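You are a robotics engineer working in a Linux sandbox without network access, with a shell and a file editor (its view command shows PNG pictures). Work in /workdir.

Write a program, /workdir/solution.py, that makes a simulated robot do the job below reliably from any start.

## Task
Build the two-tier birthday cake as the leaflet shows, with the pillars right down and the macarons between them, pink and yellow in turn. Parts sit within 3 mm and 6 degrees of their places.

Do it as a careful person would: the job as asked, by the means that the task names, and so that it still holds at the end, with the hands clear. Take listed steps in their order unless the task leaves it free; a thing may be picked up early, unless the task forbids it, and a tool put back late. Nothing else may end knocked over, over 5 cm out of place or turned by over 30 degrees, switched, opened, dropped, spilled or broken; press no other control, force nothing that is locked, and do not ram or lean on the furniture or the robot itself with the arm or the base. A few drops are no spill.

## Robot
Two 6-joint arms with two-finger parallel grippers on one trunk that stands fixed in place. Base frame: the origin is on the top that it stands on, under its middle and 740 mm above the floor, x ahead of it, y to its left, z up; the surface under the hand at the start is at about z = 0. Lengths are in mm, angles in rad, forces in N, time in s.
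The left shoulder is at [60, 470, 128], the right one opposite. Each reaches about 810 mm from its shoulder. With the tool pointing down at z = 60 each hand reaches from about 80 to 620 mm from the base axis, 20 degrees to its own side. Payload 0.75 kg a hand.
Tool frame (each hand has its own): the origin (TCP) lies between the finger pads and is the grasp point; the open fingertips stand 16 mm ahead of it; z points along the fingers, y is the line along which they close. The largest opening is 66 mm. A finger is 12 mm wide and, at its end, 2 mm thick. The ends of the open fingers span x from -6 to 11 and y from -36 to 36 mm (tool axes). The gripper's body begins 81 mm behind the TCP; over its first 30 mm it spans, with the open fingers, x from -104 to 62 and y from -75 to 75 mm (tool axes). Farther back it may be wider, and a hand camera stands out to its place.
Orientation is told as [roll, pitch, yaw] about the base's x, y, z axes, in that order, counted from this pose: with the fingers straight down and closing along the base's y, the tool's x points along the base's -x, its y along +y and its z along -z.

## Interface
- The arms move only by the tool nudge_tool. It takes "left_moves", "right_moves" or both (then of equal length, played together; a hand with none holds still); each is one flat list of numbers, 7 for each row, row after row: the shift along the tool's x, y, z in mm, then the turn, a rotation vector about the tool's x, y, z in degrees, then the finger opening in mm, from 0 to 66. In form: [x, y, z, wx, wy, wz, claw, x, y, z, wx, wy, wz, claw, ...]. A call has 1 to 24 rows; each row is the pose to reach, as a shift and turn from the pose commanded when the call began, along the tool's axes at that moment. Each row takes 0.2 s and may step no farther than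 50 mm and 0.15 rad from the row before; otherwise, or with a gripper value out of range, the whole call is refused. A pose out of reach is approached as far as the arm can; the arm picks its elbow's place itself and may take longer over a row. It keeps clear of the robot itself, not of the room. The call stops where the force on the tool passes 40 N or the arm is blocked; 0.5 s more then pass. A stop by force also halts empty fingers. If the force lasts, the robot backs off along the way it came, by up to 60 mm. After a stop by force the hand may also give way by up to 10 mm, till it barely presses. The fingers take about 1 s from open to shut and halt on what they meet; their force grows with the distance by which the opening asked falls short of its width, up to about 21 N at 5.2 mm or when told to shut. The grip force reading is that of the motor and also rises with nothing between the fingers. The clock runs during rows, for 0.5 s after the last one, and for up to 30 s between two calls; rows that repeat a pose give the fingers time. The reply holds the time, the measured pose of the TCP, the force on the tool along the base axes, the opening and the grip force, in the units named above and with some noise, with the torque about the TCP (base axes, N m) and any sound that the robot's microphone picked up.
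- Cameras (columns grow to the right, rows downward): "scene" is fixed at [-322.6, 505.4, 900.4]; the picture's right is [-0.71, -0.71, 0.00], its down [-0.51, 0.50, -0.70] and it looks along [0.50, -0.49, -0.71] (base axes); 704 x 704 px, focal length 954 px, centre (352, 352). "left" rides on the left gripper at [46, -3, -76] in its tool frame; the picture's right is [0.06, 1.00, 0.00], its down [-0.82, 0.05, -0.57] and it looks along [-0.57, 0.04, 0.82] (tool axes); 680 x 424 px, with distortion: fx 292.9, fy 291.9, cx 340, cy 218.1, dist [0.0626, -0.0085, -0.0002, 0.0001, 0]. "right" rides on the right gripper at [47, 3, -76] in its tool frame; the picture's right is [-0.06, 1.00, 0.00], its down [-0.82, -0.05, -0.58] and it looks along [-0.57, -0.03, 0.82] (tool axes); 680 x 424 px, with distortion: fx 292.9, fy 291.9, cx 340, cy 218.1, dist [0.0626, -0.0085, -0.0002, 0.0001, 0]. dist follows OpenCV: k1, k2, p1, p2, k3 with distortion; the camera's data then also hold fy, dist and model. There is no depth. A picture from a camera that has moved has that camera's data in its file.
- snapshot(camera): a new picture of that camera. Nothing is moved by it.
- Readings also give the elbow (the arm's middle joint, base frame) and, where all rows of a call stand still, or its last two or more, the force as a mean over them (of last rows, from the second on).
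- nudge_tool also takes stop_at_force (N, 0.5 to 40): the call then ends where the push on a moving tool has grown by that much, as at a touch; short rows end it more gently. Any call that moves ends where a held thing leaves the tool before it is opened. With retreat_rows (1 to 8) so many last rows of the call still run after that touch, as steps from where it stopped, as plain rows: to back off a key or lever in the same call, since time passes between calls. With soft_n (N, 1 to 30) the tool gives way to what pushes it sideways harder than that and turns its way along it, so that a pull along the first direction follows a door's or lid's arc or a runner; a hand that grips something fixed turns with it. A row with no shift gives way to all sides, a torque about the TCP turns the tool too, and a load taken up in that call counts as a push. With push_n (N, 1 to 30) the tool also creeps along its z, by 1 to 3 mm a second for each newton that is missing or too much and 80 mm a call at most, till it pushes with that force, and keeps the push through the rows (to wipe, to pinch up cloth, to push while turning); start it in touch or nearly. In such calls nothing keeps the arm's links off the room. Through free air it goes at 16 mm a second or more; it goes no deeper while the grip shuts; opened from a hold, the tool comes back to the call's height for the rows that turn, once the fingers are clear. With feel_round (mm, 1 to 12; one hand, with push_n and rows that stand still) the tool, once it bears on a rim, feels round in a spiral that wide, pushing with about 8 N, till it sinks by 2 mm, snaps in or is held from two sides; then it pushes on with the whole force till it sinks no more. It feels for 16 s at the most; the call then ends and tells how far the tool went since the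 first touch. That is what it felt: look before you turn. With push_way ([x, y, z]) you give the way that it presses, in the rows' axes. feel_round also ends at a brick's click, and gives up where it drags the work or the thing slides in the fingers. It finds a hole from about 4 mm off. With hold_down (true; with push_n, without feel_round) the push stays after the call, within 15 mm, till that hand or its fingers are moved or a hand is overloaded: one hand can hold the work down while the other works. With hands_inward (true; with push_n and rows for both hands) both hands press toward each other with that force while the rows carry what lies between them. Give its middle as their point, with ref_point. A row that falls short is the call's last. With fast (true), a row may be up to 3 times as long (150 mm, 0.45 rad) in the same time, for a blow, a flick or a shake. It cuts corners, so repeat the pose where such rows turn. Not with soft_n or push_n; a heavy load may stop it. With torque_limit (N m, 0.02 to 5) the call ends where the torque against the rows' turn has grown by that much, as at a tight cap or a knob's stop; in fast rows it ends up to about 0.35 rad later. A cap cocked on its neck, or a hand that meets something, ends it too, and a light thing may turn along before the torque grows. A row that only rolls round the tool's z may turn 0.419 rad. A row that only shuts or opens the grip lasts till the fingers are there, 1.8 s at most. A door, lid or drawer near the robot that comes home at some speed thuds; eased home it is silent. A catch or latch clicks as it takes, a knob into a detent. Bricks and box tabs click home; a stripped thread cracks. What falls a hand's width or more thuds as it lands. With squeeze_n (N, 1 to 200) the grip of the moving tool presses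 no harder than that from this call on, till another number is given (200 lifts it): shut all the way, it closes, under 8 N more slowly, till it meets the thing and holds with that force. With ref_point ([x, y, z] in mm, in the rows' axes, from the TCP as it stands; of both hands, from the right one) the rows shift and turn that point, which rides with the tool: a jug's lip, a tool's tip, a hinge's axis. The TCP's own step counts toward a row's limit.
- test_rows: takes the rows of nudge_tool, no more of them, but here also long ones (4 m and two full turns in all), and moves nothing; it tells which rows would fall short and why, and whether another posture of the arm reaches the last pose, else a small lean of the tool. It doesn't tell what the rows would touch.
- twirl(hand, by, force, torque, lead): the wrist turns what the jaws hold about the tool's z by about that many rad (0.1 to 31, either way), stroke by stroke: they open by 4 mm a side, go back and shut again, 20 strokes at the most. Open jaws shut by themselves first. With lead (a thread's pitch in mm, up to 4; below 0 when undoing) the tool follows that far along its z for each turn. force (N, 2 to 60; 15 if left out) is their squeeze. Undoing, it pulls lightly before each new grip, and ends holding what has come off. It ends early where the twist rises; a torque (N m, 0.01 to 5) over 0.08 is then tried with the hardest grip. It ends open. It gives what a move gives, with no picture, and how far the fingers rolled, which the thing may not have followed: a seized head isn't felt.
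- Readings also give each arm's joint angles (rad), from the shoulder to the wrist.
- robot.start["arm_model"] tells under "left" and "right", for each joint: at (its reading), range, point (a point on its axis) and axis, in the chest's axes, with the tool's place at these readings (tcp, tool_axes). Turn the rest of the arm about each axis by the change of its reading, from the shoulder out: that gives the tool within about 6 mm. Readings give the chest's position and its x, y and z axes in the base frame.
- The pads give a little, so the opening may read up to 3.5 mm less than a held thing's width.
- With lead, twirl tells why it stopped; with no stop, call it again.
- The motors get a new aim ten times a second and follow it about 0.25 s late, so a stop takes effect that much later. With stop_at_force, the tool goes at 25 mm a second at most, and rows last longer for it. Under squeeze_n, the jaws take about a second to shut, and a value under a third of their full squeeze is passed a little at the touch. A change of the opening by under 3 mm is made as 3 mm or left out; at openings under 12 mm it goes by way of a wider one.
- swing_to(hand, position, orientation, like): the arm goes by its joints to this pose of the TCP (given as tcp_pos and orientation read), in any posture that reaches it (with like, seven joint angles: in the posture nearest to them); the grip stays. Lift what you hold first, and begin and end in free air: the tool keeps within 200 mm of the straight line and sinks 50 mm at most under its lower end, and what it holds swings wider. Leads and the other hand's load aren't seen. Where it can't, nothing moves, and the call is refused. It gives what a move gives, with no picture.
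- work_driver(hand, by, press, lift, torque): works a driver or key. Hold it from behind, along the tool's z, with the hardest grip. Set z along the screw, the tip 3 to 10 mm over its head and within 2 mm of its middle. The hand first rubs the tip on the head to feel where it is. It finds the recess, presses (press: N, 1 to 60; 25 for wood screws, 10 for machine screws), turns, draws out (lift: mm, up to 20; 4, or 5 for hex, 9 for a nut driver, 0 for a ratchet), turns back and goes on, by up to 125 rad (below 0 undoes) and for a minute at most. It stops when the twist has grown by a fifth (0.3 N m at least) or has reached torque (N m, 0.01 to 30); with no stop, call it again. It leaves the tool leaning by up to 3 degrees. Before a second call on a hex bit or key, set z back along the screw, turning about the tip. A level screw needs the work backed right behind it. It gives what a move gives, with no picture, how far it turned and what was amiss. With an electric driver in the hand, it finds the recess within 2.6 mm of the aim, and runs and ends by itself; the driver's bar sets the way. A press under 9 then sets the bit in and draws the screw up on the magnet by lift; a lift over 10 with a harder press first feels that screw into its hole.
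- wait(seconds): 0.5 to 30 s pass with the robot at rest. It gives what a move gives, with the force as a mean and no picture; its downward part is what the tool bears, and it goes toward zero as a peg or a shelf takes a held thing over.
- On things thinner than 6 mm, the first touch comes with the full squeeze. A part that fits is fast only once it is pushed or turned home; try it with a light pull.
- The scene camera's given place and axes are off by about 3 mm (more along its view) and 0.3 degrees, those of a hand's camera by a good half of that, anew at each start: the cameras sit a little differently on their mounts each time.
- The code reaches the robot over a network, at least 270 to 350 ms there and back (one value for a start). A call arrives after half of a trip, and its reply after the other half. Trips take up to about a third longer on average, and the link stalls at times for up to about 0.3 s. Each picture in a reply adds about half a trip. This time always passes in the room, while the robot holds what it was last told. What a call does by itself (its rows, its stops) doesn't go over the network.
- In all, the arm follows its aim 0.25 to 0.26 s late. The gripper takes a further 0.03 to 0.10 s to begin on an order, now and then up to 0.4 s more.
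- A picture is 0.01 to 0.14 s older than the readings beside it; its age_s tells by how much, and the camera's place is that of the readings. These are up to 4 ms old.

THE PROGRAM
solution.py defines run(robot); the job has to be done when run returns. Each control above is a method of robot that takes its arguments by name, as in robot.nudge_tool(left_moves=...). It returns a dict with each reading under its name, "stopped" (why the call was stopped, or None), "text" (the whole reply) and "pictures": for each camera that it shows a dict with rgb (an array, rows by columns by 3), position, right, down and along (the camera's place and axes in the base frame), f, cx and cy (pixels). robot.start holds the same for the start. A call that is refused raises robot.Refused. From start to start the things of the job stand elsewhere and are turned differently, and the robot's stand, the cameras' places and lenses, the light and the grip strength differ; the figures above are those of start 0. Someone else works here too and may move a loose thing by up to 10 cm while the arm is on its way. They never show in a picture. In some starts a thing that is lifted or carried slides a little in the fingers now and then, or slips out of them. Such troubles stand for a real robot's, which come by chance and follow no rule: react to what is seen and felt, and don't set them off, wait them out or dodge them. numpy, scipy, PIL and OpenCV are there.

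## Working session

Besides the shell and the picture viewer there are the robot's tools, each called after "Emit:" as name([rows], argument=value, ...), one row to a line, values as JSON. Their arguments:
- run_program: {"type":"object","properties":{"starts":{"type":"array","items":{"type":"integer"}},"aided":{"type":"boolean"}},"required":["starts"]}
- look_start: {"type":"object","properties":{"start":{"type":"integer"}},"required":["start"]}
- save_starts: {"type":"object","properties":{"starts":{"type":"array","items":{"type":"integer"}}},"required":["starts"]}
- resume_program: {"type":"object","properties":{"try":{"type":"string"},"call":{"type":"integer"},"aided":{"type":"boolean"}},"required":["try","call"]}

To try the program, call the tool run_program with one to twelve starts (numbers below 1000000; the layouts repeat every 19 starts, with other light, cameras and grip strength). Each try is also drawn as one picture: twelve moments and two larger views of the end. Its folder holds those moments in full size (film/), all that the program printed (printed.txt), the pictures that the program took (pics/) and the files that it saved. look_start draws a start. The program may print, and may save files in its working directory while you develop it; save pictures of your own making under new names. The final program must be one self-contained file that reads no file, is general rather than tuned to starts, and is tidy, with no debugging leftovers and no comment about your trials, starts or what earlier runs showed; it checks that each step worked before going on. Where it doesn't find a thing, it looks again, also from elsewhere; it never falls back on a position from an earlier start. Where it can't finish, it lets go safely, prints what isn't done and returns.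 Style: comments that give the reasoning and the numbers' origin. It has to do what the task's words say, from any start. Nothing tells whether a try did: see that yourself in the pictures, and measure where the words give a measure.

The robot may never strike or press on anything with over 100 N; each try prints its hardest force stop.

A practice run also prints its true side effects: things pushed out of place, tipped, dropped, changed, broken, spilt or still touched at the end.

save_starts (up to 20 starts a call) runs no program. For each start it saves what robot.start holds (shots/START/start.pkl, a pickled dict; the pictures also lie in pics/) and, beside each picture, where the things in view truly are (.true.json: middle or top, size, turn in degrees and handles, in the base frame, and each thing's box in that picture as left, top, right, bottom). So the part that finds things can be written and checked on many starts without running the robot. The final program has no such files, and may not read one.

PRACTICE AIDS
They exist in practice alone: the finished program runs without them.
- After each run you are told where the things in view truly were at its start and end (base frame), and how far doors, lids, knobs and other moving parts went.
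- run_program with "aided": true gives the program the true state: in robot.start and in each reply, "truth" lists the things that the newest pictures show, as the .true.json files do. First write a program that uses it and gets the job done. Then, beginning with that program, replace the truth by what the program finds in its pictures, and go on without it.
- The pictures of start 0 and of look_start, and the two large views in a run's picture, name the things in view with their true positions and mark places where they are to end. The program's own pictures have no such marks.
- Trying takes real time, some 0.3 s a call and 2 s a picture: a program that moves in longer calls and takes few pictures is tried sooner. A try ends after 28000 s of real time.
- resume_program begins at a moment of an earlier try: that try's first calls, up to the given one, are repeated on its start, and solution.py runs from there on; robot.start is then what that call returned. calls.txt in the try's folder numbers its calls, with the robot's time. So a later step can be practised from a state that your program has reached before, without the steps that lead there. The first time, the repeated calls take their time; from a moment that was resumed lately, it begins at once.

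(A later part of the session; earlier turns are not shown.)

```bash
cd /workdir; cat src/00* src/10_geo.py src/20_arm.py 2>/dev/null
```

```text
import itertools

import cv2
import numpy as np
from scipy.spatial.distance import cdist
from scipy.spatial.transform import Rotation

# ------------------------------------------------------------------------------------------------
# Geometry. A pose is a 4 x 4 matrix; lengths are in mm.
# ------------------------------------------------------------------------------------------------

UP = np.array([0.0, 0.0, 1.0])
FINGERS_DOWN = np.diag([-1.0, 1.0, -1.0])      # the tool's axes at the orientation [0, 0, 0]
NONE = (-np.inf, None)                         # the score and the choice where there is no choice


def turn(vector):
    return cv2.Rodrigues(np.asarray(vector, float))[0]


def turn_of(matrix):
    return Rotation.from_matrix(matrix[:3, :3]).as_rotvec()


def pose(place=(0, 0, 0), axes=None):
    result = np.eye(4)
    result[:3, 3] = place
    if axes is not None:
        result[:3, :3] = axes
    return result


def inverse(frame):
    return pose(-frame[:3, :3].T @ frame[:3, 3], frame[:3, :3].T)


def apply(frame, points):
    return np.asarray(points, float) @ frame[:3, :3].T + frame[:3, 3]


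def shifted(frame, shift):
    return pose(frame[:3, 3] + shift, frame[:3, :3])


def small(six):
    """The pose of a shift (first three) and a rotation vector (last three)."""
    return pose(six[:3], turn(six[3:]))


def about_z(angle):
    return turn(UP * angle)


def heading(angle):
    return np.array([np.cos(angle), np.sin(angle), 0.0])


def bearing(vector):
    return np.arctan2(vector[1], vector[0])


def wrap(angle, period=2 * np.pi):
    return (angle + period / 2) % period - period / 2


def length(vector):
    return float(np.linalg.norm(vector))


def unit(vector):
    return np.asarray(vector, float) / max(length(vector), 1e-9)


def squared_up(axes):
    """The rotation nearest to axes that were given with few digits."""
    left, _, right = np.linalg.svd(np.asarray(axes, float))
    return left @ right


def angle_about(axis, start, end):
    """The turn about the axis that brings one direction as near as can be to another."""
    return np.arctan2(axis @ np.cross(start, end), start @ end - (start @ axis) * (end @ axis))


def between(start, end, part):
    swing = turn_of(end[:3, :3] @ start[:3, :3].T)
    return pose(start[:3, 3] + part * (end[:3, 3] - start[:3, 3]), turn(swing * part) @ start[:3, :3])


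def tool_axes(yaw, lean=0.0):
    """Fingers down, closing across the heading `yaw`, their tips leaning toward it by `lean`."""
    return about_z(yaw) @ turn([0, -lean, 0]) @ FINGERS_DOWN


def best(choices):
    """The (score, choice) pair with the highest score."""
    return max([NONE, *choices], key=lambda choice: choice[0])


class Unknown:
    """A few numbers to be estimated, with what is believed about them so far."""

    def __init__(self, value, spread):
        self.value = np.array(value, float)
        self.loosen(spread)

    def loosen(self, spread):
        self.cov = np.diag(np.broadcast_to(np.square(spread, dtype=float), self.value.shape))

    @property
    def spread(self):
        return np.sqrt(np.diag(self.cov))


# ------------------------------------------------------------------------------------------------
# The arms
# ------------------------------------------------------------------------------------------------

JOINTS = [0, 1, 3, 4, 5, 6]       # of the seven angles in a reading, the third is no joint
WIDE_OPEN = 66.0
SPARE_REACH = 14.0                # the last of the reach is kept for sag and corrections

# A joint comes to rest short of its command by its friction, and beyond it by its sag (rad, the
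# sag per unit of Arm.load). These are starting values; each arm learns the rest as it moves.
FRICTION = np.array([5.0, 12.0, 8.0, 3.0, 3.0, 5.0]) * 1e-3
SAG = np.array([0.0, 2.8, 3.3, 15.0, 5.0, 0.0]) * 1e-3
# A joint is left alone where its move would shift the fingers by under about a quarter of a mm.
DEAD_BAND = np.array([0.5, 0.6, 0.8, 1.5, 1.5, 4.0]) * 1e-3

# How far an arm truly is from its readings: six joint offsets (rad, largest at the wrist), the
# give of shoulder, elbow and wrist under their load, and the seat of the camera (the given
# "good half" of 3 mm and 0.3 degrees).
CALIBRATION_SPREAD = np.r_[np.radians([0.5, 0.6, 0.8, 2.0, 2.0, 4.0]), 0.001, 0.002, 0.02,
                           1.5, 1.5, 2.0, np.radians([0.2, 0.2, 0.2])]


class Arm:
    """Kinematics of one arm, what it truly does, and what it was last told."""

    def __init__(self, side, start):
        model = start["arm_model"][side]
        chest = pose(start["chest position"], squared_up(np.transpose(start["chest axes"])))
        self.side = side
        self.points = apply(chest, np.array(model["point"])[JOINTS])
        self.axes = np.array([unit(chest[:3, :3] @ model["axis"][j]) for j in JOINTS])
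        self.zero = np.array(model["at"])[JOINTS]
        self.limits = np.array(model["range"])[JOINTS]
        self.home = chest @ pose(model["tcp"], squared_up(np.transpose(model["tool_axes"])))
        self.shoulder = self.points[1]
        self.wrist = apply(inverse(self.home), self.points[4])
        self.calibration = Unknown(np.zeros(15), CALIBRATION_SPREAD)
        self.bias = np.zeros(6)                 # what the last picture showed beyond the calibration
        self.opening = WIDE_OPEN
        self.held = None
        self.gain = 1.0                         # what makes the work top grey in its camera
        self.way = np.zeros(6)                  # the way that each joint last moved
        self.learned = np.zeros((2, 6))         # what the friction model misses, down and up
        self.read(start)
        self.command = self.angles.copy()
        self.mounts = []
        self.note_mount(start["pictures"][side])

    def read(self, reply):
        side = self.side
        axes = Rotation.from_euler("xyz", reply[side + "_orientation"]).as_matrix() @ FINGERS_DOWN
        self.read_pose = pose(reply[side + "_tcp_pos"], axes)
        # The tool's pose has more digits than the joint angles, so these are taken from it.
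        self.angles = self.solve(self.read_pose, np.array(reply[side + "_joint angles"])[JOINTS], self.as_read)
        self.force = np.array(reply[side + "_contact_force"])
        # Around a held thing the pads give, and the fingers stand wider than they read.
        self.gap = max(reply[side + "_opening"], self.held.shape.width + 1 if self.held else 0)
        self.read_gap = reply[side + "_opening"]

    def note_mount(self, picture):
        """The camera's given place on the hand, as the median over the pictures so far."""
        mount = inverse(self.read_pose) @ given_pose(picture)
        self.mounts.append(np.r_[mount[:3, 3], turn_of(mount)])
        self.mount = small(np.median(self.mounts, axis=0))

    def chain(self, angles):
        """The tool's pose, and a point and the axis of each joint."""
        axes, shift = np.eye(3), np.zeros(3)
        points, lines = np.empty((6, 3)), np.empty((6, 3))
        for j in range(6):
            points[j], lines[j] = axes @ self.points[j] + shift, axes @ self.axes[j]
            step = turn(lines[j] * (angles[j] - self.zero[j]))
            axes, shift = step @ axes, step @ (shift - points[j]) + points[j]
        return pose(shift, axes) @ self.home, points, lines

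    def load(self, angles):
        """Gravity's torque on each joint, about in N m, from rough masses of arm and hand."""
        tool, points, lines = self.chain(angles)
        torque = np.zeros(6)
        for middle, mass, last in (((points[1] + points[2]) / 2, 0.8, 2), ((points[2] + points[4]) / 2, 0.7, 3),
                                   (apply(tool, [0, 0, -120]), 0.8, 6)):
            arms = middle - points[:last]
            torque[:last] += mass * (lines[:last, 1] * arms[:, 0] - lines[:last, 0] * arms[:, 1]) / 100
        return torque

    def as_read(self, angles):
        return self.chain(angles)

    def calibrated(self, angles):
        value = self.calibration.value
        give = np.array([0, value[6], value[7], value[8], value[8], 0])
        return self.chain(angles + value[:6] + give * self.load(angles))

    def truly(self, angles):
        tool, points, lines = self.calibrated(angles)
        return tool @ small(self.bias), points, lines

    @property
    def tool(self):
        """Where the tool truly is."""
        return self.truly(self.angles)[0]

    def frame(self, views=()):
        """The tool's pose as the arm's own view among these has it."""
        own = [view for view in views if view.arm is self]
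        return own[0].tool if own else self.tool

    @property
    def camera(self):
        """The camera's true pose in the tool's frame."""
        return self.mount @ small(self.calibration.value[9:])

    def solve(self, goal, seed, model=None):
        """Joint angles near the seed that bring the tool to the goal, or as near as they can."""
        angles = np.array(seed, float)
        weight = np.array([1, 1, 1, 200, 200, 200.0])
        for _ in range(30):
            tool, points, lines = (model or self.truly)(angles)
            miss = np.r_[goal[:3, 3] - tool[:3, 3], turn_of(goal[:3, :3] @ tool[:3, :3].T)] * weight
            if length(miss) < 0.02:
                break
            slope = np.vstack([np.cross(lines, tool[:3, 3] - points).T, lines.T]) * weight[:, None]
            step = np.linalg.solve(slope.T @ slope + np.eye(6), slope.T @ miss)
            angles = np.clip(angles + step * min(1, 0.4 / np.abs(step).max()), *self.limits.T)
        return angles

    def posture(self, goal):
        """The joint angles, elbow up, for a pose of the tool; None where the arm is not at ease.

        This is the closed form for the arm as read, which is near enough to plan with.
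        """
        wrist = apply(goal, self.wrist) - self.shoulder
        upper, fore = self.points[2] - self.shoulder, self.points[4] - self.points[2]
        if not 150 < length(wrist) < length(upper) + length(fore) - SPARE_REACH or length(wrist[:2]) < 70:
            return None
        bend = np.arccos((wrist @ wrist - upper @ upper - fore @ fore) / (2 * length(upper) * length(fore)))
        steps = np.zeros(6)
        steps[0] = angle_about(self.axes[0], upper + fore, wrist)
        steps[2] = bend - angle_about(self.axes[2], upper, fore)
        swing, elbow = turn(self.axes[0] * steps[0]), turn(self.axes[2] * steps[2])
        steps[1] = angle_about(self.axes[1], upper + elbow @ fore, swing.T @ wrist)
        rest = (swing @ turn(self.axes[1] * steps[1]) @ elbow).T @ goal[:3, :3] @ self.home[:3, :3].T
        steps[4] = np.arccos(np.clip(self.axes[3] @ rest @ self.axes[5], -1, 1)) - self.zero[4]
        pitch = turn(self.axes[4] * steps[4])
        steps[3] = angle_about(self.axes[3], pitch @ self.axes[5], rest @ self.axes[5])
        rest = (turn(self.axes[3] * steps[3]) @ pitch).T @ rest
        steps[5] = angle_about(self.axes[5], self.axes[4], rest @ self.axes[4])
        angles = wrap(self.zero + steps)
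        # Clear of the joints' ends, and of the straight wrist, where two of them spin wildly.
        inside = (angles > self.limits[:, 0] + 0.12) & (angles < self.limits[:, 1] - 0.12)
        return angles if inside.all() and angles[4] > 0.3 else None

    def line(self, corners, seed=None):
        """The postures along straight lines through these poses, from the seed's posture on."""
        postures = [self.angles if seed is None else seed]
        start = self.truly(postures[0])[0]
        for end in corners:
            count = int(span(start, end) / 20) + 1
            for k in range(count):
                postures.append(self.solve(between(start, end, (k + 1) / count), postures[-1]))
            start = end
        return postures

    def paced(self, postures, step):
        """Postures along a way, the tool at most `step` mm on from each to the next, easing in and out."""
        fine = np.vstack([postures[0]] + [np.linspace(a, b, int(np.abs(b - a).max() / 0.1) + 2)[1:]
                                          for a, b in zip(postures, postures[1:])])
        tools = [self.chain(angles)[0] for angles in fine]
        legs = np.maximum([span(a, b) for a, b in zip(tools, tools[1:])], 180 * np.abs(np.diff(fine, axis=0)).max(1))
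        marks = np.r_[0, np.cumsum(legs + 1e-6)]
        count = int(np.ceil(marks[-1] / step))
        speeds = np.r_[0.5, np.ones(count - 1), 0.6, 0.25] if count > 1 else np.ones(1 + (marks[-1] > 5))
        ways = np.cumsum(speeds) / speeds.sum() * marks[-1]
        return np.transpose([np.interp(ways, marks, column) for column in fine.T])

    def lead(self, angles, way):
        """How far the command has to be ahead of these angles for a joint that moves this way."""
        learned = np.where(way > 0, self.learned[1], np.where(way < 0, self.learned[0], self.learned.mean(0)))
        return FRICTION * way - SAG * self.load(angles) + learned

    def commands(self, postures):
        """The joint commands under which the arm goes through these postures."""
        aim, way = self.angles.copy(), self.way.copy()
        # A joint that goes on the same way keeps the lead that it has now: if it stuck short of
        # its last aim, it is thereby pushed harder.
        rest = np.clip(self.command - aim - self.lead(aim, way),
                       -0.6 * FRICTION - 0.004 * (way < 0), 0.6 * FRICTION + 0.004 * (way >= 0))
        result = []
        for wanted in postures:
            step = wanted - aim
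            moves = np.abs(step) > DEAD_BAND
            rest = np.where(moves & (np.sign(step) != way), 0.0, rest * np.exp(-np.abs(step) / 0.2))
            way, aim = np.where(moves, np.sign(step), way), np.where(moves, wanted, aim)
            result.append(aim + self.lead(aim, way) + rest)
        return result, way

    def learn(self, before):
        """After a free move: note how much lead the joints that did move have turned out to need."""
        miss = self.command - self.angles - self.lead(self.angles, self.way)
        for j in np.flatnonzero(np.abs(self.angles - before) > 0.006):
            self.learned[int(self.way[j] > 0), j] += 0.3 * np.clip(miss[j], -FRICTION[j], FRICTION[j])


def given_pose(picture):
    return pose(picture["position"], squared_up(np.transpose([picture["right"], picture["down"], picture["along"]])))


def span(start, end):
    """The way between two poses in mm; a turn counts as the arc of a point 280 mm out."""
    return max(length(end[:3, 3] - start[:3, 3]), 280 * length(turn_of(inverse(start) @ end)))


class Body:
    """Both arms: turns true poses into rows, and pictures into views."""

    def __init__(self, robot):
        self.robot = robot
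        self.left, self.right = self.arms = Arm("left", robot.start), Arm("right", robot.start)

    def other(self, arm):
        return self.right if arm is self.left else self.left

    def take(self, reply):
        for arm in self.arms:
            arm.read(reply)
        return reply

    def anchor(self, arm):
        """Rows count from the commanded pose, which no reading tells; a swing to the spot sets it."""
        arm.way = np.zeros(6)
        arm.command = arm.angles + arm.lead(arm.angles, arm.way)
        goal = arm.chain(arm.command)[0]
        orientation = Rotation.from_matrix(goal[:3, :3] @ FINGERS_DOWN).as_euler("xyz")
        self.take(self.robot.swing_to(hand=arm.side, position=goal[:3, 3].tolist(), orientation=orientation.tolist(),
                                      like=np.insert(arm.angles, 2, 0.0).tolist()))

    def play(self, plans, **options):
        """Sends lists of joint commands, one list an arm. Returns the last reply."""
        count = max(len(plan) for plan in plans.values())
        steps = [{arm: plan[min(k, len(plan) - 1)] for arm, plan in plans.items()} for k in range(count)]
        rows, last = [], {arm: arm.command for arm in plans}
        for step in steps:
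            # A row may step 50 mm and 0.15 rad at most.
            jumps = [inverse(arm.chain(last[arm])[0]) @ arm.chain(step[arm])[0] for arm in plans]
            parts = int(max(max(length(jump[:3, 3]) / 46, length(turn_of(jump)) / 0.138) for jump in jumps)) + 1
            rows += [{arm: last[arm] + (step[arm] - last[arm]) * (k + 1) / parts for arm in plans} for k in range(parts)]
            last = step
        for batch in np.array_split(rows, -(-len(rows) // 24)):
            moves = {}
            for arm in plans:
                back = inverse(arm.chain(arm.command)[0])
                shifts = [back @ arm.chain(row[arm])[0] for row in batch]
                moves[arm.side + "_moves"] = [float(v) for shift in shifts
                                              for v in (*shift[:3, 3], *np.degrees(turn_of(shift)), arm.opening)]
            reply = self.take(self.robot.nudge_tool(**moves, **options))
            for arm in plans:
                arm.command = batch[-1][arm]
            if reply["stopped"]:
                for arm in plans:
                    arm.command = arm.angles + arm.lead(arm.angles, 0 * arm.way)
                break
        return reply

    def follow(self, arm, legs, **options):
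        """Takes an arm along legs of (postures, mm a row). Returns whether it ran to the end."""
        before = arm.angles
        plan, arm.way = arm.commands(np.vstack([arm.paced(*leg) for leg in legs]))
        if self.play({arm: plan}, **options)["stopped"]:
            return False
        arm.learn(before)
        return True

    def move(self, arm, *corners, step=25.0, **options):
        """Takes the true tool along straight lines through these poses."""
        return self.follow(arm, [(arm.line(corners), step)], **options)

    def settle(self, arm, goal, point=(0, 0, 0), sideways=0.8, upright=2.0, tries=5):
        """Corrects until a point of the tool is this near to its place. Returns what is left."""
        for attempt in range(tries + 1):
            miss = apply(goal, point) - apply(arm.tool, point)
            if attempt == tries or (length(miss[:2]) <= sideways and abs(miss[2]) <= upright):
                return miss
            self.move(arm, goal, step=12.0)

    def grip(self, arm, opening, squeeze=200, rows=1):
        arm.opening = opening
        return self.play({arm: [arm.command] * rows}, squeeze_n=squeeze)

    def look(self, arm):
        picture = self.robot.snapshot(camera=arm.side)["pictures"][arm.side]
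        arm.note_mount(picture)
        view = View(picture, arm.gain, arm)
        for body in arm_bodies(arm, True) + arm_bodies(self.other(arm), False):
            view.cover(body)
        return view
```

```bash
cd /workdir; cat src/30_vision.py src/40_things.py
```

```text
# ------------------------------------------------------------------------------------------------
# Seeing: a thing's outline is drawn into the pictures where it is believed to be, the true edges
# are sought across it, and the beliefs are corrected until both agree.
# ------------------------------------------------------------------------------------------------

# What a calibrated arm's pose may still be off by in one picture (mm, rad).
VIEW_SPREAD = np.r_[0.7, 0.7, 0.7, np.radians([0.15, 0.15, 0.15])]
SURE = np.r_[0.01, 0.01, 0.01, 1e-4, 1e-4, 1e-4]


class View:
    """A picture, with the means to go between its pixels and the base frame."""

    def __init__(self, picture, gain, arm=None):
        self.arm = arm
        self.raw = picture["rgb"]
        self.height, self.width = self.raw.shape[:2]
        self.lens = np.array([[picture["f"], 0, picture["cx"] - 0.5],
                              [0, picture.get("fy", picture["f"]), picture["cy"] - 0.5], [0, 0, 1]])
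        self.distortion = np.array(picture.get("dist", np.zeros(5)), float)
        self.given = given_pose(picture)
        self.error = Unknown(arm.bias if arm else np.zeros(6), VIEW_SPREAD)
        self.blocked = np.zeros(self.raw.shape[:2], np.uint8)
        if arm:
            self.angles = arm.solve(self.given @ inverse(arm.mount), arm.angles, arm.as_read)
            self.gap = arm.gap
            self.cached = (None, None)
        self.balance(gain)

    def balance(self, gain):
        self.rgb = cv2.GaussianBlur(self.raw.astype(np.float32), (0, 0), 0.6) * np.float32(gain)

    @property
    def tool(self):
        key = self.arm.calibration.value.tobytes()
        if self.cached[0] != key:
            self.cached = (key, self.arm.calibrated(self.angles)[0])
        return self.cached[1] @ small(self.error.value)

    @property
    def camera(self):
        return self.tool @ self.arm.camera if self.arm else self.given @ small(self.error.value)

    def pixels(self, local):
        """Pixels of points in the camera's frame; NaN far outside of its field."""
        flat = local[..., :2] / np.maximum(local[..., 2:], 1e-3)
        square = np.sum(flat ** 2, axis=-1, keepdims=True)
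        flat = flat * np.where(square < 4, 1 + self.distortion[0] * square + self.distortion[1] * square ** 2, np.nan)
        return flat * self.lens.diagonal()[:2] + self.lens[:2, 2]

    def project(self, points):
        return self.pixels(apply(inverse(self.camera), points))

    def on_level(self, pixels, height):
        """Where the rays of these pixels meet the level at this height."""
        flat = cv2.undistortPoints(np.array(pixels, float).reshape(-1, 1, 2), self.lens, self.distortion)[:, 0]
        camera = self.camera
        rays = np.c_[flat, np.ones(len(flat))] @ camera[:3, :3].T
        return camera[:3, 3] + rays * ((height - camera[2, 3]) / np.minimum(rays[:, 2], -1e-3))[:, None]

    def cover(self, corners):
        """Marks what a convex body with these corners hides, with a rim of 2 px."""
        local = apply(inverse(self.camera), corners)
        if local[:, 2].max() < 3:
            return
        flat = cv2.convexHull((local[:, :2] / np.maximum(local[:, 2:], 3)).astype(np.float32))
        area, part = cv2.intersectConvexConvex(flat, np.float32([[-1.3, -0.9], [1.3, -0.9], [1.3, 0.9], [-1.3, 0.9]]))
        if area > 0:
            border = np.linspace(part[:, 0], np.roll(part[:, 0], -1, axis=0), 8, axis=1).reshape(-1, 2)
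            border = self.pixels(np.c_[border, np.ones(len(border))]).round().astype(np.int32)
            cv2.fillPoly(self.blocked, [border], 1)
            cv2.polylines(self.blocked, [border], True, 1, 4)

    def shows(self, pixels, margin=3):
        """Which pixels lie in the picture and not behind the robot."""
        pixels = np.nan_to_num(pixels, nan=-99)
        x, y = pixels[..., 0], pixels[..., 1]
        inside = (x >= margin) & (y >= margin) & (x < self.width - 1 - margin) & (y < self.height - 1 - margin)
        rows, columns = np.clip(y, 0, self.height - 1).astype(int), np.clip(x, 0, self.width - 1).astype(int)
        return inside & (self.blocked[rows, columns] == 0)

    def sample(self, pixels, image=None):
        image = self.rgb if image is None else image
        flat = np.nan_to_num(pixels, nan=-99).astype(np.float32).reshape(-1, 2)
        padded = np.resize(flat, (-(-len(flat) // 512), 512, 2))
        values = cv2.remap(image, padded, None, cv2.INTER_LINEAR, borderMode=cv2.BORDER_REPLICATE)
        return values.reshape(-1, *image.shape[2:])[:len(flat)].reshape(*pixels.shape[:-1], *image.shape[2:])


def ramp(value, low, high):
    return np.clip((value - low) / (high - low), 0, 1)


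def likeness(kind, rgb):
    """From 0 to 1: how much colours look like a kind of thing, the work top being grey at 128."""
    red, green, blue = (rgb[..., k] + 6 for k in range(3))
    if kind == "blue":
        return ramp(blue / red, 1.25, 1.7)
    if kind == "sponge":          # the inside of a hole, from tan at its rim to black
        return np.maximum(ramp(red / blue, 1.05, 1.25), ramp(-green, -60, -40) * ramp(-blue / red, -1.3, -1.1))
    if kind == "white":
        return ramp(green, 90, 130) * ramp(-np.abs(np.log(red / blue)), -0.35, -0.22)
    if kind == "red":
        return ramp(red / green, 1.9, 2.6) * ramp(red, 50, 80)
    if kind == "pink":
        return ramp(red / green, 1.2, 1.42) * ramp(blue / green, 0.85, 1.0) * ramp(green, 45, 70)
    if kind == "yellow":
        return ramp(green / blue, 1.4, 1.9) * ramp(-red / green, -1.65, -1.45) * ramp(green, 45, 80)
    if kind == "gold":
        return ramp(green / blue, 1.25, 1.6) * ramp(red / green, 1.0, 1.1)
    if kind == "wood":
        return ramp(red / blue, 1.25, 1.5) * ramp(-red / green, -1.7, -1.5) * ramp(-green / blue, -2.1, -1.8)
    return ramp(-rgb.max(axis=-1), -85, -60)      # the robot's black


def edge_likeness(kind, inner, outer):
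    """How much the colours on both sides of an edge look like the border of this kind of thing."""
    if kind == "sponge":
        glaze = np.maximum(ramp(outer[..., 2] / (outer[..., 0] + 6), 1.0, 1.2), ramp(outer[..., 1], 130, 170))
        return likeness(kind, inner) * glaze * ramp(outer[..., 2], 45, 65)
    if kind == "white":           # in the hand's shadow it is darker than the work top, but has no hue
        hue = np.log((inner[..., 0] + 6) / (inner[..., 2] + 6))
        return ramp(inner[..., 1], 35, 60) * ramp(-np.abs(hue), -0.42, -0.28)
    if kind == "blue":            # seen at a slant, the glaze mirrors what is around it
        inside, outside = ((colour[..., 2] + 6) / (colour[..., 0] + 6) for colour in (inner, outer))
        return ramp(inside, 1.15, 1.45) * ramp(inside / outside, 1.05, 1.3) * (1 - 0.8 * likeness(kind, outer))
    if kind == "black":
        return likeness(kind, inner) * ramp(outer.max(axis=-1) / (inner.max(axis=-1) + 6), 1.2, 1.6)
    return likeness(kind, inner) * (1 - 0.9 * likeness(kind, outer))


def ring(radius, height, count=32, middle=(0, 0)):
    angles = np.arange(count) * 2 * np.pi / count
    return np.c_[middle[0] + radius * np.cos(angles), middle[1] + radius * np.sin(angles), np.full(count, height)]


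def turned(profile, count=32, middle=(0, 0)):
    """The corners of a convex round body with these (height, radius) pairs."""
    return np.vstack([ring(radius, height, count, middle) for height, radius in profile])


class Thing:
    """A shape and its pose: a rough one and an estimated correction.

    A thing that a hand holds, or that sits in another thing, has its pose in that holder's frame.
    """

    def __init__(self, shape, frame, holder=None):
        self.shape, self.pieces = shape, shape.pieces
        self.put(frame, holder)

    def put(self, frame, holder=None):
        self.holder = holder
        self.rough = inverse(holder.frame()) @ frame if holder else frame
        self.error = Unknown(np.zeros(6), SURE)

    def doubt(self, spread, axes=np.eye(3), pivot=(0, 0, 0)):
        """Keeps the pose, but lets it shift along these axes, and turn about them through its point `pivot`."""
        self.rough = self.local
        lever = np.eye(6)
        lever[:3, 3:] = np.cross(np.eye(3), pivot)
        ways = lever @ np.kron(np.eye(2), self.frame()[:3, :3].T @ axes)
        self.error = Unknown(np.zeros(6), SURE)
        self.error.cov += ways @ np.diag(np.square(spread, dtype=float)) @ ways.T
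        return self

    @property
    def local(self):
        return self.rough @ small(self.error.value)

    @property
    def holders(self):
        """What it rides on, and what that rides on in turn."""
        return [self.holder] + getattr(self.holder, "holders", []) if self.holder else []

    def frame(self, views=()):
        return self.holder.frame(views) @ self.local if self.holder else self.local

    @property
    def place(self):
        return self.frame()[:3, 3]


def outline(view, pieces, frame, spacing=3.5):
    """Points on the pieces' silhouette: where on the thing, their outward normals, their pieces."""
    to_camera = inverse(view.camera) @ frame
    hulls = []
    for number, (kind, corners) in enumerate(pieces):
        local = apply(to_camera, corners)
        if local[:, 2].min() > 8:
            # The hull is taken without the lens's distortion, where straight edges are straight.
            flat = (local[:, :2] / local[:, 2:] * view.lens[0, 0]).astype(np.float32)
            order = cv2.convexHull(flat, returnPoints=False)[:, 0]
            hulls.append((number, kind, corners[order], flat[order], local[order, 2]))
    found = []
    for number, kind, corners, flat, depths in hulls:
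        sides = np.roll(flat, -1, axis=0) - flat
        marks = np.r_[0, np.cumsum(np.linalg.norm(sides, axis=1))]
        count = int(np.clip(marks[-1] / spacing, 16, 160))
        ways = (np.arange(count) + 0.5) * marks[-1] / count
        side = np.searchsorted(marks, ways) - 1
        after = (side + 1) % len(flat)
        part = (ways - marks[side]) / (marks[side + 1] - marks[side])
        spots = flat[side] + sides[side] * part[:, None]
        part = part * depths[side] / (part * depths[side] + (1 - part) * depths[after])
        points = corners[side] + (corners[after] - corners[side]) * part[:, None]
        normals = np.c_[sides[side, 1], -sides[side, 0]] / np.linalg.norm(sides[side], axis=1)[:, None]
        free = np.ones(count, bool)
        for other, other_kind, _, border, _ in hulls:
            if other != number and other_kind == kind:
                edges = np.roll(border, -1, axis=0) - border
                offsets = (spots + 1.5 * normals)[:, None] - border
                free &= ~(offsets[..., 0] * edges[:, 1] - offsets[..., 1] * edges[:, 0] < 0).all(axis=1)
        # The normals in the picture proper follow from a small step along the silhouette.
        local = apply(to_camera, points)
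        along = view.pixels(local + np.c_[-normals[:, 1], normals[:, 0], np.zeros(count)] * 0.01) - view.pixels(local)
        normals = np.c_[along[:, 1], -along[:, 0]] / np.linalg.norm(along, axis=1)[:, None]
        free &= view.shows(view.pixels(local))
        found.append((points[free], normals[free], np.full(free.sum(), number)))
    if not found:
        return np.zeros((0, 3)), np.zeros((0, 2)), np.zeros(0, int)
    return tuple(np.concatenate(column) for column in zip(*found))


def seek_edges(view, pixels, normals, kinds, reach):
    """The best edge within `reach` pixels along each normal, and whether there is one."""
    ways = np.arange(-reach - 3, reach + 3.01, 0.5)
    spots = pixels[:, None] + normals[:, None] * ways[:, None]
    colours, seen = view.sample(spots), view.shows(spots, 0)
    # The slope is taken over 2 px; the colours of both sides 2 px from the edge, past the blur.
    slope = np.linalg.norm(colours[:, 8:-4] - colours[:, 4:-8], axis=2)
    score = np.zeros_like(slope)
    for kind in set(kinds):
        rows = kinds == kind
        score[rows] = edge_likeness(kind, colours[rows, 2:-10], colours[rows, 10:-2])
    score *= np.sqrt(ramp(slope, 8, 70)) * seen[:, 2:-10] * seen[:, 10:-2] * (1 - 0.4 * (ways[6:-6] / reach) ** 2)
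    score[:, 1:-1] *= (slope[:, 1:-1] >= slope[:, :-2]) & (slope[:, 1:-1] >= slope[:, 2:])
    best = 1 + score[:, 1:-1].argmax(axis=1)
    rows = np.arange(len(best))
    before, peak, after = slope[rows, best - 1], slope[rows, best], slope[rows, best + 1]
    way = ways[6:-6][best] + 0.25 * np.clip((before - after) / np.minimum(before - 2 * peak + after, -1e-6), -1, 1)
    return pixels + normals * way[:, None], score[rows, best] > 0.2


def fit(views, things, reaches=(8, 5, 3, 2), also=(), room=None):
    """Corrects the things' poses, the views' own errors and `also` by what the views show.

    Returns, for each thing and view, how many outline points of each piece were in sight (not
    hidden in the room) and how many of these lie on an edge of their kind.
    """
    unknowns = [view.error for view in views] + [thing.error for thing in things] + list(also)
    slots, size = {}, 0
    for unknown in unknowns:
        slots[unknown] = np.arange(size, size + len(unknown.value))
        size += len(unknown.value)
    prior = np.concatenate([unknown.value for unknown in unknowns])
    scale = np.concatenate([unknown.spread for unknown in unknowns])
    belief = np.zeros((size, size))
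    for unknown, slot in slots.items():
        belief[np.ix_(slot, slot)] = np.linalg.inv(unknown.cov / np.outer(scale[slot], scale[slot]))
    tally = {}
    for reach in reaches:
        matches = []
        for view, thing in itertools.product(views, things):
            frame = thing.frame(views)
            points, normals, numbers = outline(view, thing.pieces, frame)
            if room and len(points):
                open_to_view = room.in_sight(view.camera[:3, 3], apply(frame, points), thing)
                points, normals, numbers = points[open_to_view], normals[open_to_view], numbers[open_to_view]
            count = len(thing.pieces)
            tally[thing, view] = np.bincount(numbers, minlength=count), np.zeros(count, int)
            if len(points):
                kinds = np.array([thing.pieces[number][0] for number in numbers])
                edges, good = seek_edges(view, view.project(apply(frame, points)), normals, kinds, reach)
                if good.sum() >= 5:
                    matches.append((view, thing, points[good], normals[good], edges[good], numbers[good]))
        for _ in range(2):
            normal = belief.copy()
            pull = belief @ ((prior - np.concatenate([unknown.value for unknown in unknowns])) / scale)
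            for view, thing, points, normals, edges, numbers in matches:
                def misses():
                    spots = view.project(apply(thing.frame(views), points))
                    return np.nan_to_num(np.sum((spots - edges) * normals, axis=1))

                involved = [view] + [other for other in views if other.arm is thing.holder is not None][:1]
                used = {v.error for v in involved} | {v.arm.calibration for v in involved if v.arm}
                used |= {other.error for other in [thing] + thing.holders if other in things}
                miss, columns, slopes = misses(), [], []
                for unknown in (u for u in unknowns if u in used):
                    for k, column in enumerate(slots[unknown]):
                        unknown.value[k] += 0.01 * scale[column]
                        slopes.append((misses() - miss) / 0.01)
                        unknown.value[k] -= 0.01 * scale[column]
                        columns.append(column)
                # Neighbouring edge points err alike, so each counts as if it were good to 1 px only.
                weight = 1 / (1 + (miss / max(0.7, reach / 3)) ** 2)
                slopes = np.array(slopes)
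                normal[np.ix_(columns, columns)] += (slopes * weight) @ slopes.T
                pull[columns] -= slopes @ (weight * miss)
                tally[thing, view][1][:] = np.bincount(numbers[np.abs(miss) < 1.3], minlength=len(thing.pieces))
            step = np.linalg.solve(normal, pull) * scale
            for unknown, slot in slots.items():
                unknown.value += step[slot]
    cov = np.linalg.inv(normal) * np.outer(scale, scale)
    for unknown, slot in slots.items():
        unknown.cov = cov[np.ix_(slot, slot)]
    return tally


def agreement(tally, thing, pieces=slice(None)):
    """The share of the thing's outline, as far as it is in sight, that the pictures bear out."""
    counts = np.array([np.array(pair)[:, pieces].sum(axis=1) for (seen, _), pair in tally.items() if seen is thing])
    in_sight, borne_out = counts.sum(axis=0)
    return borne_out / max(in_sight, 12)


# ------------------------------------------------------------------------------------------------
# The things. Their sizes are measured on the parts; their places on the leaflet's "from above".
# ------------------------------------------------------------------------------------------------

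CAKE_TOP = 70.0
PILLAR_HOLES = np.array([[40.0, 40, CAKE_TOP], [-40, 40, CAKE_TOP], [-40, -40, CAKE_TOP], [40, -40, CAKE_TOP]])
MACARON_RING = 72.0
MACARON_HEIGHT = 21.0
RISER_TOP = 50.0
PLATE_RADIUS, RIM_TOP, TIER_TOP = 72.0, 15.5, 46.0      # the tier's frame is on the plate's underside
STAR_HOLE = np.array([0.0, 0, TIER_TOP])
CANDLE_HOLES = np.array([STAR_HOLE + 30 * heading(k * np.pi / 2) for k in range(4)])


def drum(radius, low, high):
    return slab(0, 0, low, high, radius)


def slab(half_x, half_y, low, high, rounding=0.0, seat=np.eye(4)):
    """A solid to keep clear of: its pose, and the half sides, rounding and half height of a prism."""
    return seat @ pose([0, 0, (low + high) / 2]), (half_x, half_y, rounding, (high - low) / 2)


def cuboid(half_x, half_y, low, high):
    return np.array(list(itertools.product((-half_x, half_x), (-half_y, half_y), (low, high))), float)


class Shape:
    """What a kind of thing looks like (pieces) and what room it takes (solids)."""

    def __init__(self, name, pieces, solids, **measures):
        self.name, self.pieces, self.solids = name, pieces, solids
        vars(self).update(measures)


def star_points():
    """The five points of the star, whose middle is 95.3 mm up the stick; they stand 20.7 mm out."""
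    corners = ((20.7, 0), (10.5, np.pi / 5), (10.5, -np.pi / 5), (0.1, np.pi))
    return [("gold", np.array([(radius * np.sin(way + offset), side, 95.3 + radius * np.cos(way + offset))
                               for side in (-3.3, 3.3) for radius, offset in corners]))
            for way in np.arange(5) * 2 * np.pi / 5]


CAKE = Shape("large cake",
             [("blue", turned([(11, 95.5), (64, 95.5), (68.3, 93.8), (CAKE_TOP, 89.5)], 72))]
             + [("sponge", ring(7.5, CAKE_TOP, 24, hole)) for hole in PILLAR_HOLES],
             [drum(96, 0, CAKE_TOP), drum(118, 0, 12)])
RISER = Shape("riser", [], [drum(39, 0, RISER_TOP)])

# Of the parts: each is the same again after a turn of `spin` degrees about its z. It goes `spike`
# deep into its seat, and is `width` thick where it is gripped.
TIER = Shape("top tier",
             [("white", turned([(0, PLATE_RADIUS), (RIM_TOP, PLATE_RADIUS)], 48)),
              ("white", turned([(RIM_TOP, 46.6), (42, 46.6), (TIER_TOP, 42.6)], 36))]
             + [("sponge", ring(4.6, TIER_TOP, 16, hole)) for hole in (*CANDLE_HOLES, STAR_HOLE)]
             + [("gold", turned([(4.2, 5), (5.7, 3)], 16, hole)) for hole in PILLAR_HOLES],
             [drum(46.6, 0, TIER_TOP), drum(PLATE_RADIUS, -8, RIM_TOP)],
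             spin=90, spike=8.0, width=3.5)
MACARONS = {colour: Shape(colour + " macaron",
                          [(colour, turned([(0, 14), (5.3, 17.8), (15.7, 17.8), (19.3, 15.6), (MACARON_HEIGHT, 11)], 24))],
                          [drum(18, 0, MACARON_HEIGHT)], spin=15, spike=0.0, width=35.6)
            for colour in ("pink", "yellow")}

# A rod's frame is at its tip, z along it; it may be gripped at the heights `holds`. Lying down, its
# axis is at the heights `lying` at both ends.
PILLAR = Shape("pillar",
               [("white", turned([(58, 7.9), (107, 7.9), (110, 5.3)], 20)),
                ("white", turned([(0, 3.4), (6, 6.15), (58, 6.15)], 20))],
               [drum(8, 58, 110), drum(6.1, 0, 58)],
               spin=15, spike=58.0, width=16.0, long=110.0, holds=(78.0, 92.0), lying=(8.0, 8.0))
CANDLE = Shape("candle",
               [("red", turned([(31.5, 4.5), (70, 4.5), (75, 1.2)], 16)), ("white", turned([(22, 7), (31.5, 7)], 16)),
                ("white", turned([(0, 1), (5, 2.8), (22, 2.8)], 12))],
               [drum(4.5, 31, 81), drum(7, 22, 32), drum(2.8, 0, 22)],
               spin=15, spike=22.0, width=9.0, long=81.0, holds=(43.0, 55.0, 67.0), lying=(8.8, 3.9))
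STAR = Shape("star",
             [("gold", turned([(0, 1), (5, 2.8), (22, 2.8)], 12)), ("gold", turned([(22, 7), (33, 7)], 16)),
              ("gold", turned([(33, 3.4), (85, 3.4)], 12))] + star_points(),
             [slab(20, 4, 96, 106), slab(13, 4, 78, 116), drum(3.4, 33, 85), drum(7, 22, 33), drum(2.8, 0, 22)],
             spin=180, spike=22.0, width=7.0, long=116.0, holds=(46.0, 56.0, 98.0), lying=(8.0, 3.8))
RODS = (PILLAR, CANDLE, STAR)

# The rods stand 4 mm above the work top, in the `slots` along their block.
PILLAR_BLOCK = Shape("pillar block", [("wood", cuboid(90, 25, 0, 36))], [slab(90, 25, 0, 36)],
                     top=36.0, rod=PILLAR, slots=(-67.5, -22.5, 22.5, 67.5))
CANDLE_BLOCK = Shape("candle block", [("wood", cuboid(100, 25, 0, 26))], [slab(100, 25, 0, 26)],
                     top=26.0, rod=CANDLE, slots=(-80.0, -40.0, 40.0, 80.0))
ROD_FOOT = 4.0

# The leaflet's frame is at the middle of its lower edge, x into it; its face leans back.
LEAFLET_FACE = pose((0, 0, 0), turn([0, np.radians(25), 0]))
LEAFLET = Shape("leaflet", [("white", apply(LEAFLET_FACE, cuboid(0.5, 210, 0, 297)))],
                [slab(50, 210, -50, 297, seat=LEAFLET_FACE @ pose([50, 0, 0]))])

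# The robot's own feet and its trunk, which leans back from its foot.
ROBOT = Shape("robot", [], [slab(0, 0, 0, 85, 105, pose([60, side * 470, 0])) for side in (-1, 1)]
              + [drum(55, 0, 50), slab(0, 0, 0, 800, 24, pose((0, 0, 0), turn([0, -0.2, 0])))])

# A finger's sections: z, from and to in x, and from and to in y counted from half the opening.
FINGER = np.array([[16.6, -1.15, 8.55, -0.3, 1.7], [-19.4, -15.9, 15.8, 4.0, 17.2]])
FINGER_ROOT = np.array([[-19.4, -15.9, 15.8, 4.0, 17.2], [-40, -24.5, 24.5, 6.5, 29], [-68, -24.5, 28, 8, 30]])
FINGER_ROOM = np.array([[16.6, -2, 9, 0, 2], [0, -8.5, 15, 0, 9.5], [-20, -16, 25, 1, 17.5], [-40, -24, 34, 3, 27],
                        [-80, -22, 26, 5, 28]])
PAD = np.array([3.6, 0.0, 9.0])      # the middle of the fingers' solid ends, where they hold best

# The rest of a hand as balls (x, y, z, radius): its rail, its two cameras and its body.
HAND_BALLS = np.array([(x, y, -88, 20) for x in (-6, 12) for y in np.linspace(-61, 61, 7)]
                      + [(50, 0, -84, 15), (-80, -12, -116, 36), (-80, 12, -116, 36), (-45, 0, -140, 26)]
                      + [(0, 0, z, 36) for z in (-130, -165, -200)], float)


def finger_corners(sections, opening, side):
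    return np.array([(x, side * (opening / 2 + y), section[0])
                     for section in sections for x in section[1:3] for y in section[3:5]])


def finger_balls():
    """Balls of 1 mm on the skin of one shut finger, closer together near its end."""
    balls = []
    for z in (16, 12, 8, 4, 0, -5, -10, -16, -23, -31, -40, -50, -62, -75):
        low_x, high_x, low_y, high_y = (np.interp(-z, -FINGER_ROOM[:, 0], column) for column in FINGER_ROOM.T[1:])
        apart = 4.5 if z > -12 else 8.0
        xs = np.linspace(low_x + 1, high_x - 1, int((high_x - low_x) / apart) + 2)
        ys = np.linspace(low_y + 1, high_y - 1, int((high_y - low_y) / apart) + 2)
        balls += [(x, y, z, 1.0) for x in xs for y in ys if x in (xs[0], xs[-1]) or y in (ys[0], ys[-1])]
    return np.array(balls)


FINGER_BALLS = finger_balls()


def hand_balls(opening):
    finger = FINGER_BALLS + [0, opening / 2, 0, 0]
    return np.vstack([finger, finger * [1, -1, 1, 1], HAND_BALLS])


def arm_bodies(arm, own):
    """The corners of convex bodies that make up the arm, or in its own pictures just the fingers."""
    tool, points, _ = arm.truly(arm.angles)
    bodies = [apply(tool, finger_corners(sections, arm.gap, side))
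              for sections in (FINGER, FINGER_ROOT) for side in (-1, 1)]
    if not own:
        cube = cuboid(1, 1, -1, 1)
        bodies += [apply(tool, ball[:3] + cube * ball[3]) for ball in HAND_BALLS]
        bodies += [np.vstack([points[j] + 35 * cube, points[k] + 35 * cube]) for j, k in ((1, 2), (2, 4))]
    return bodies


def thing_balls(shape):
    """A carried thing as balls, in its own frame."""
    balls = []
    for seat, (half_x, half_y, rounding, half_height) in shape.solids:
        radius = min(rounding + half_y, 10)
        heights = np.linspace(-1, 1, int(half_height / radius) + 2) * max(half_height - radius, 0)
        spots = ring(rounding - radius, 0, 24) if rounding > radius else np.outer([-1, 0, 1], [max(half_x - radius, 0), 0, 0])
        balls += [(*apply(seat, spot + UP * height), radius) for spot in np.unique(spots, axis=0) for height in heights]
    return np.array(balls)


def moved(frame, balls):
    return np.c_[apply(frame, balls[:, :3]), balls[:, 3]]


def arm_balls(arm, angles, opening, load=None):
    """The whole arm as balls in the base frame; `load` is balls that ride with the tool."""
    tool, points, _ = arm.chain(angles + arm.calibration.value[:6])
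    links = np.vstack([np.linspace(points[1], points[2], 8)[4:], np.linspace(points[2], points[4], 8)[1:]])
    hand = hand_balls(opening) if load is None else np.vstack([hand_balls(opening), load])
    return np.vstack([moved(tool, hand), np.c_[links, np.full(len(links), 36.0)]])


class Room:
    """The work top, these things and some loose balls, to measure clearance against."""

    def __init__(self, things, balls=None):
        solids = [(thing.frame() @ seat, sizes) for thing in things for seat, sizes in thing.shape.solids]
        self.backs = np.array([inverse(frame) for frame, _ in solids])
        self.sizes = np.array([sizes for _, sizes in solids])
        self.owners = [thing for thing in things for _ in thing.shape.solids]
        self.balls = balls

    def distances(self, points, solids=slice(None)):
        """From each of these solids to each point; below zero the point is in it."""
        backs = self.backs[solids]
        local = np.abs(points @ backs[:, :3, :3].transpose(0, 2, 1) + backs[:, None, :3, 3])
        half_x, half_y, rounding, half_height = self.sizes[solids].T[..., None]
        across = outside(local[..., 0] - half_x, local[..., 1] - half_y) - rounding
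        return outside(across, local[..., 2] - half_height)

    def gaps(self, balls):
        """For each ball, the free way to the nearest thing, or to the work top."""
        gaps = np.minimum(self.distances(balls[:, :3]).min(axis=0), balls[:, 2])
        if self.balls is not None:
            gaps = np.minimum(gaps, (cdist(balls[:, :3], self.balls[:, :3]) - self.balls[:, 3]).min(axis=1))
        return gaps - balls[:, 3]

    def gap(self, balls):
        return self.gaps(balls).min()

    def in_sight(self, eye, points, owner=None):
        """Which points an eye sees, by walking along each line of sight as far as is surely free."""
        lengths = np.linalg.norm(eye - points, axis=1)
        ways, seen = np.full(len(points), 0.5), np.ones(len(points), bool)
        # A thing's outline grazes its own solids, so these have to be entered by 2 mm to hide it.
        slack = np.array([2.0 * (thing is owner) for thing in self.owners])[:, None]
        for _ in range(22):
            free = (self.distances(points + (eye - points) * np.minimum(ways / lengths, 1)[:, None]) + slack).min(axis=0)
            seen &= free > -0.8
            ways += np.maximum(free, 2.5)
        return seen


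def outside(a, b):
    """The signed distance from the quarter plane where both are below zero."""
    return np.hypot(np.maximum(a, 0), np.maximum(b, 0)) + np.minimum(np.maximum(a, b), 0)
```

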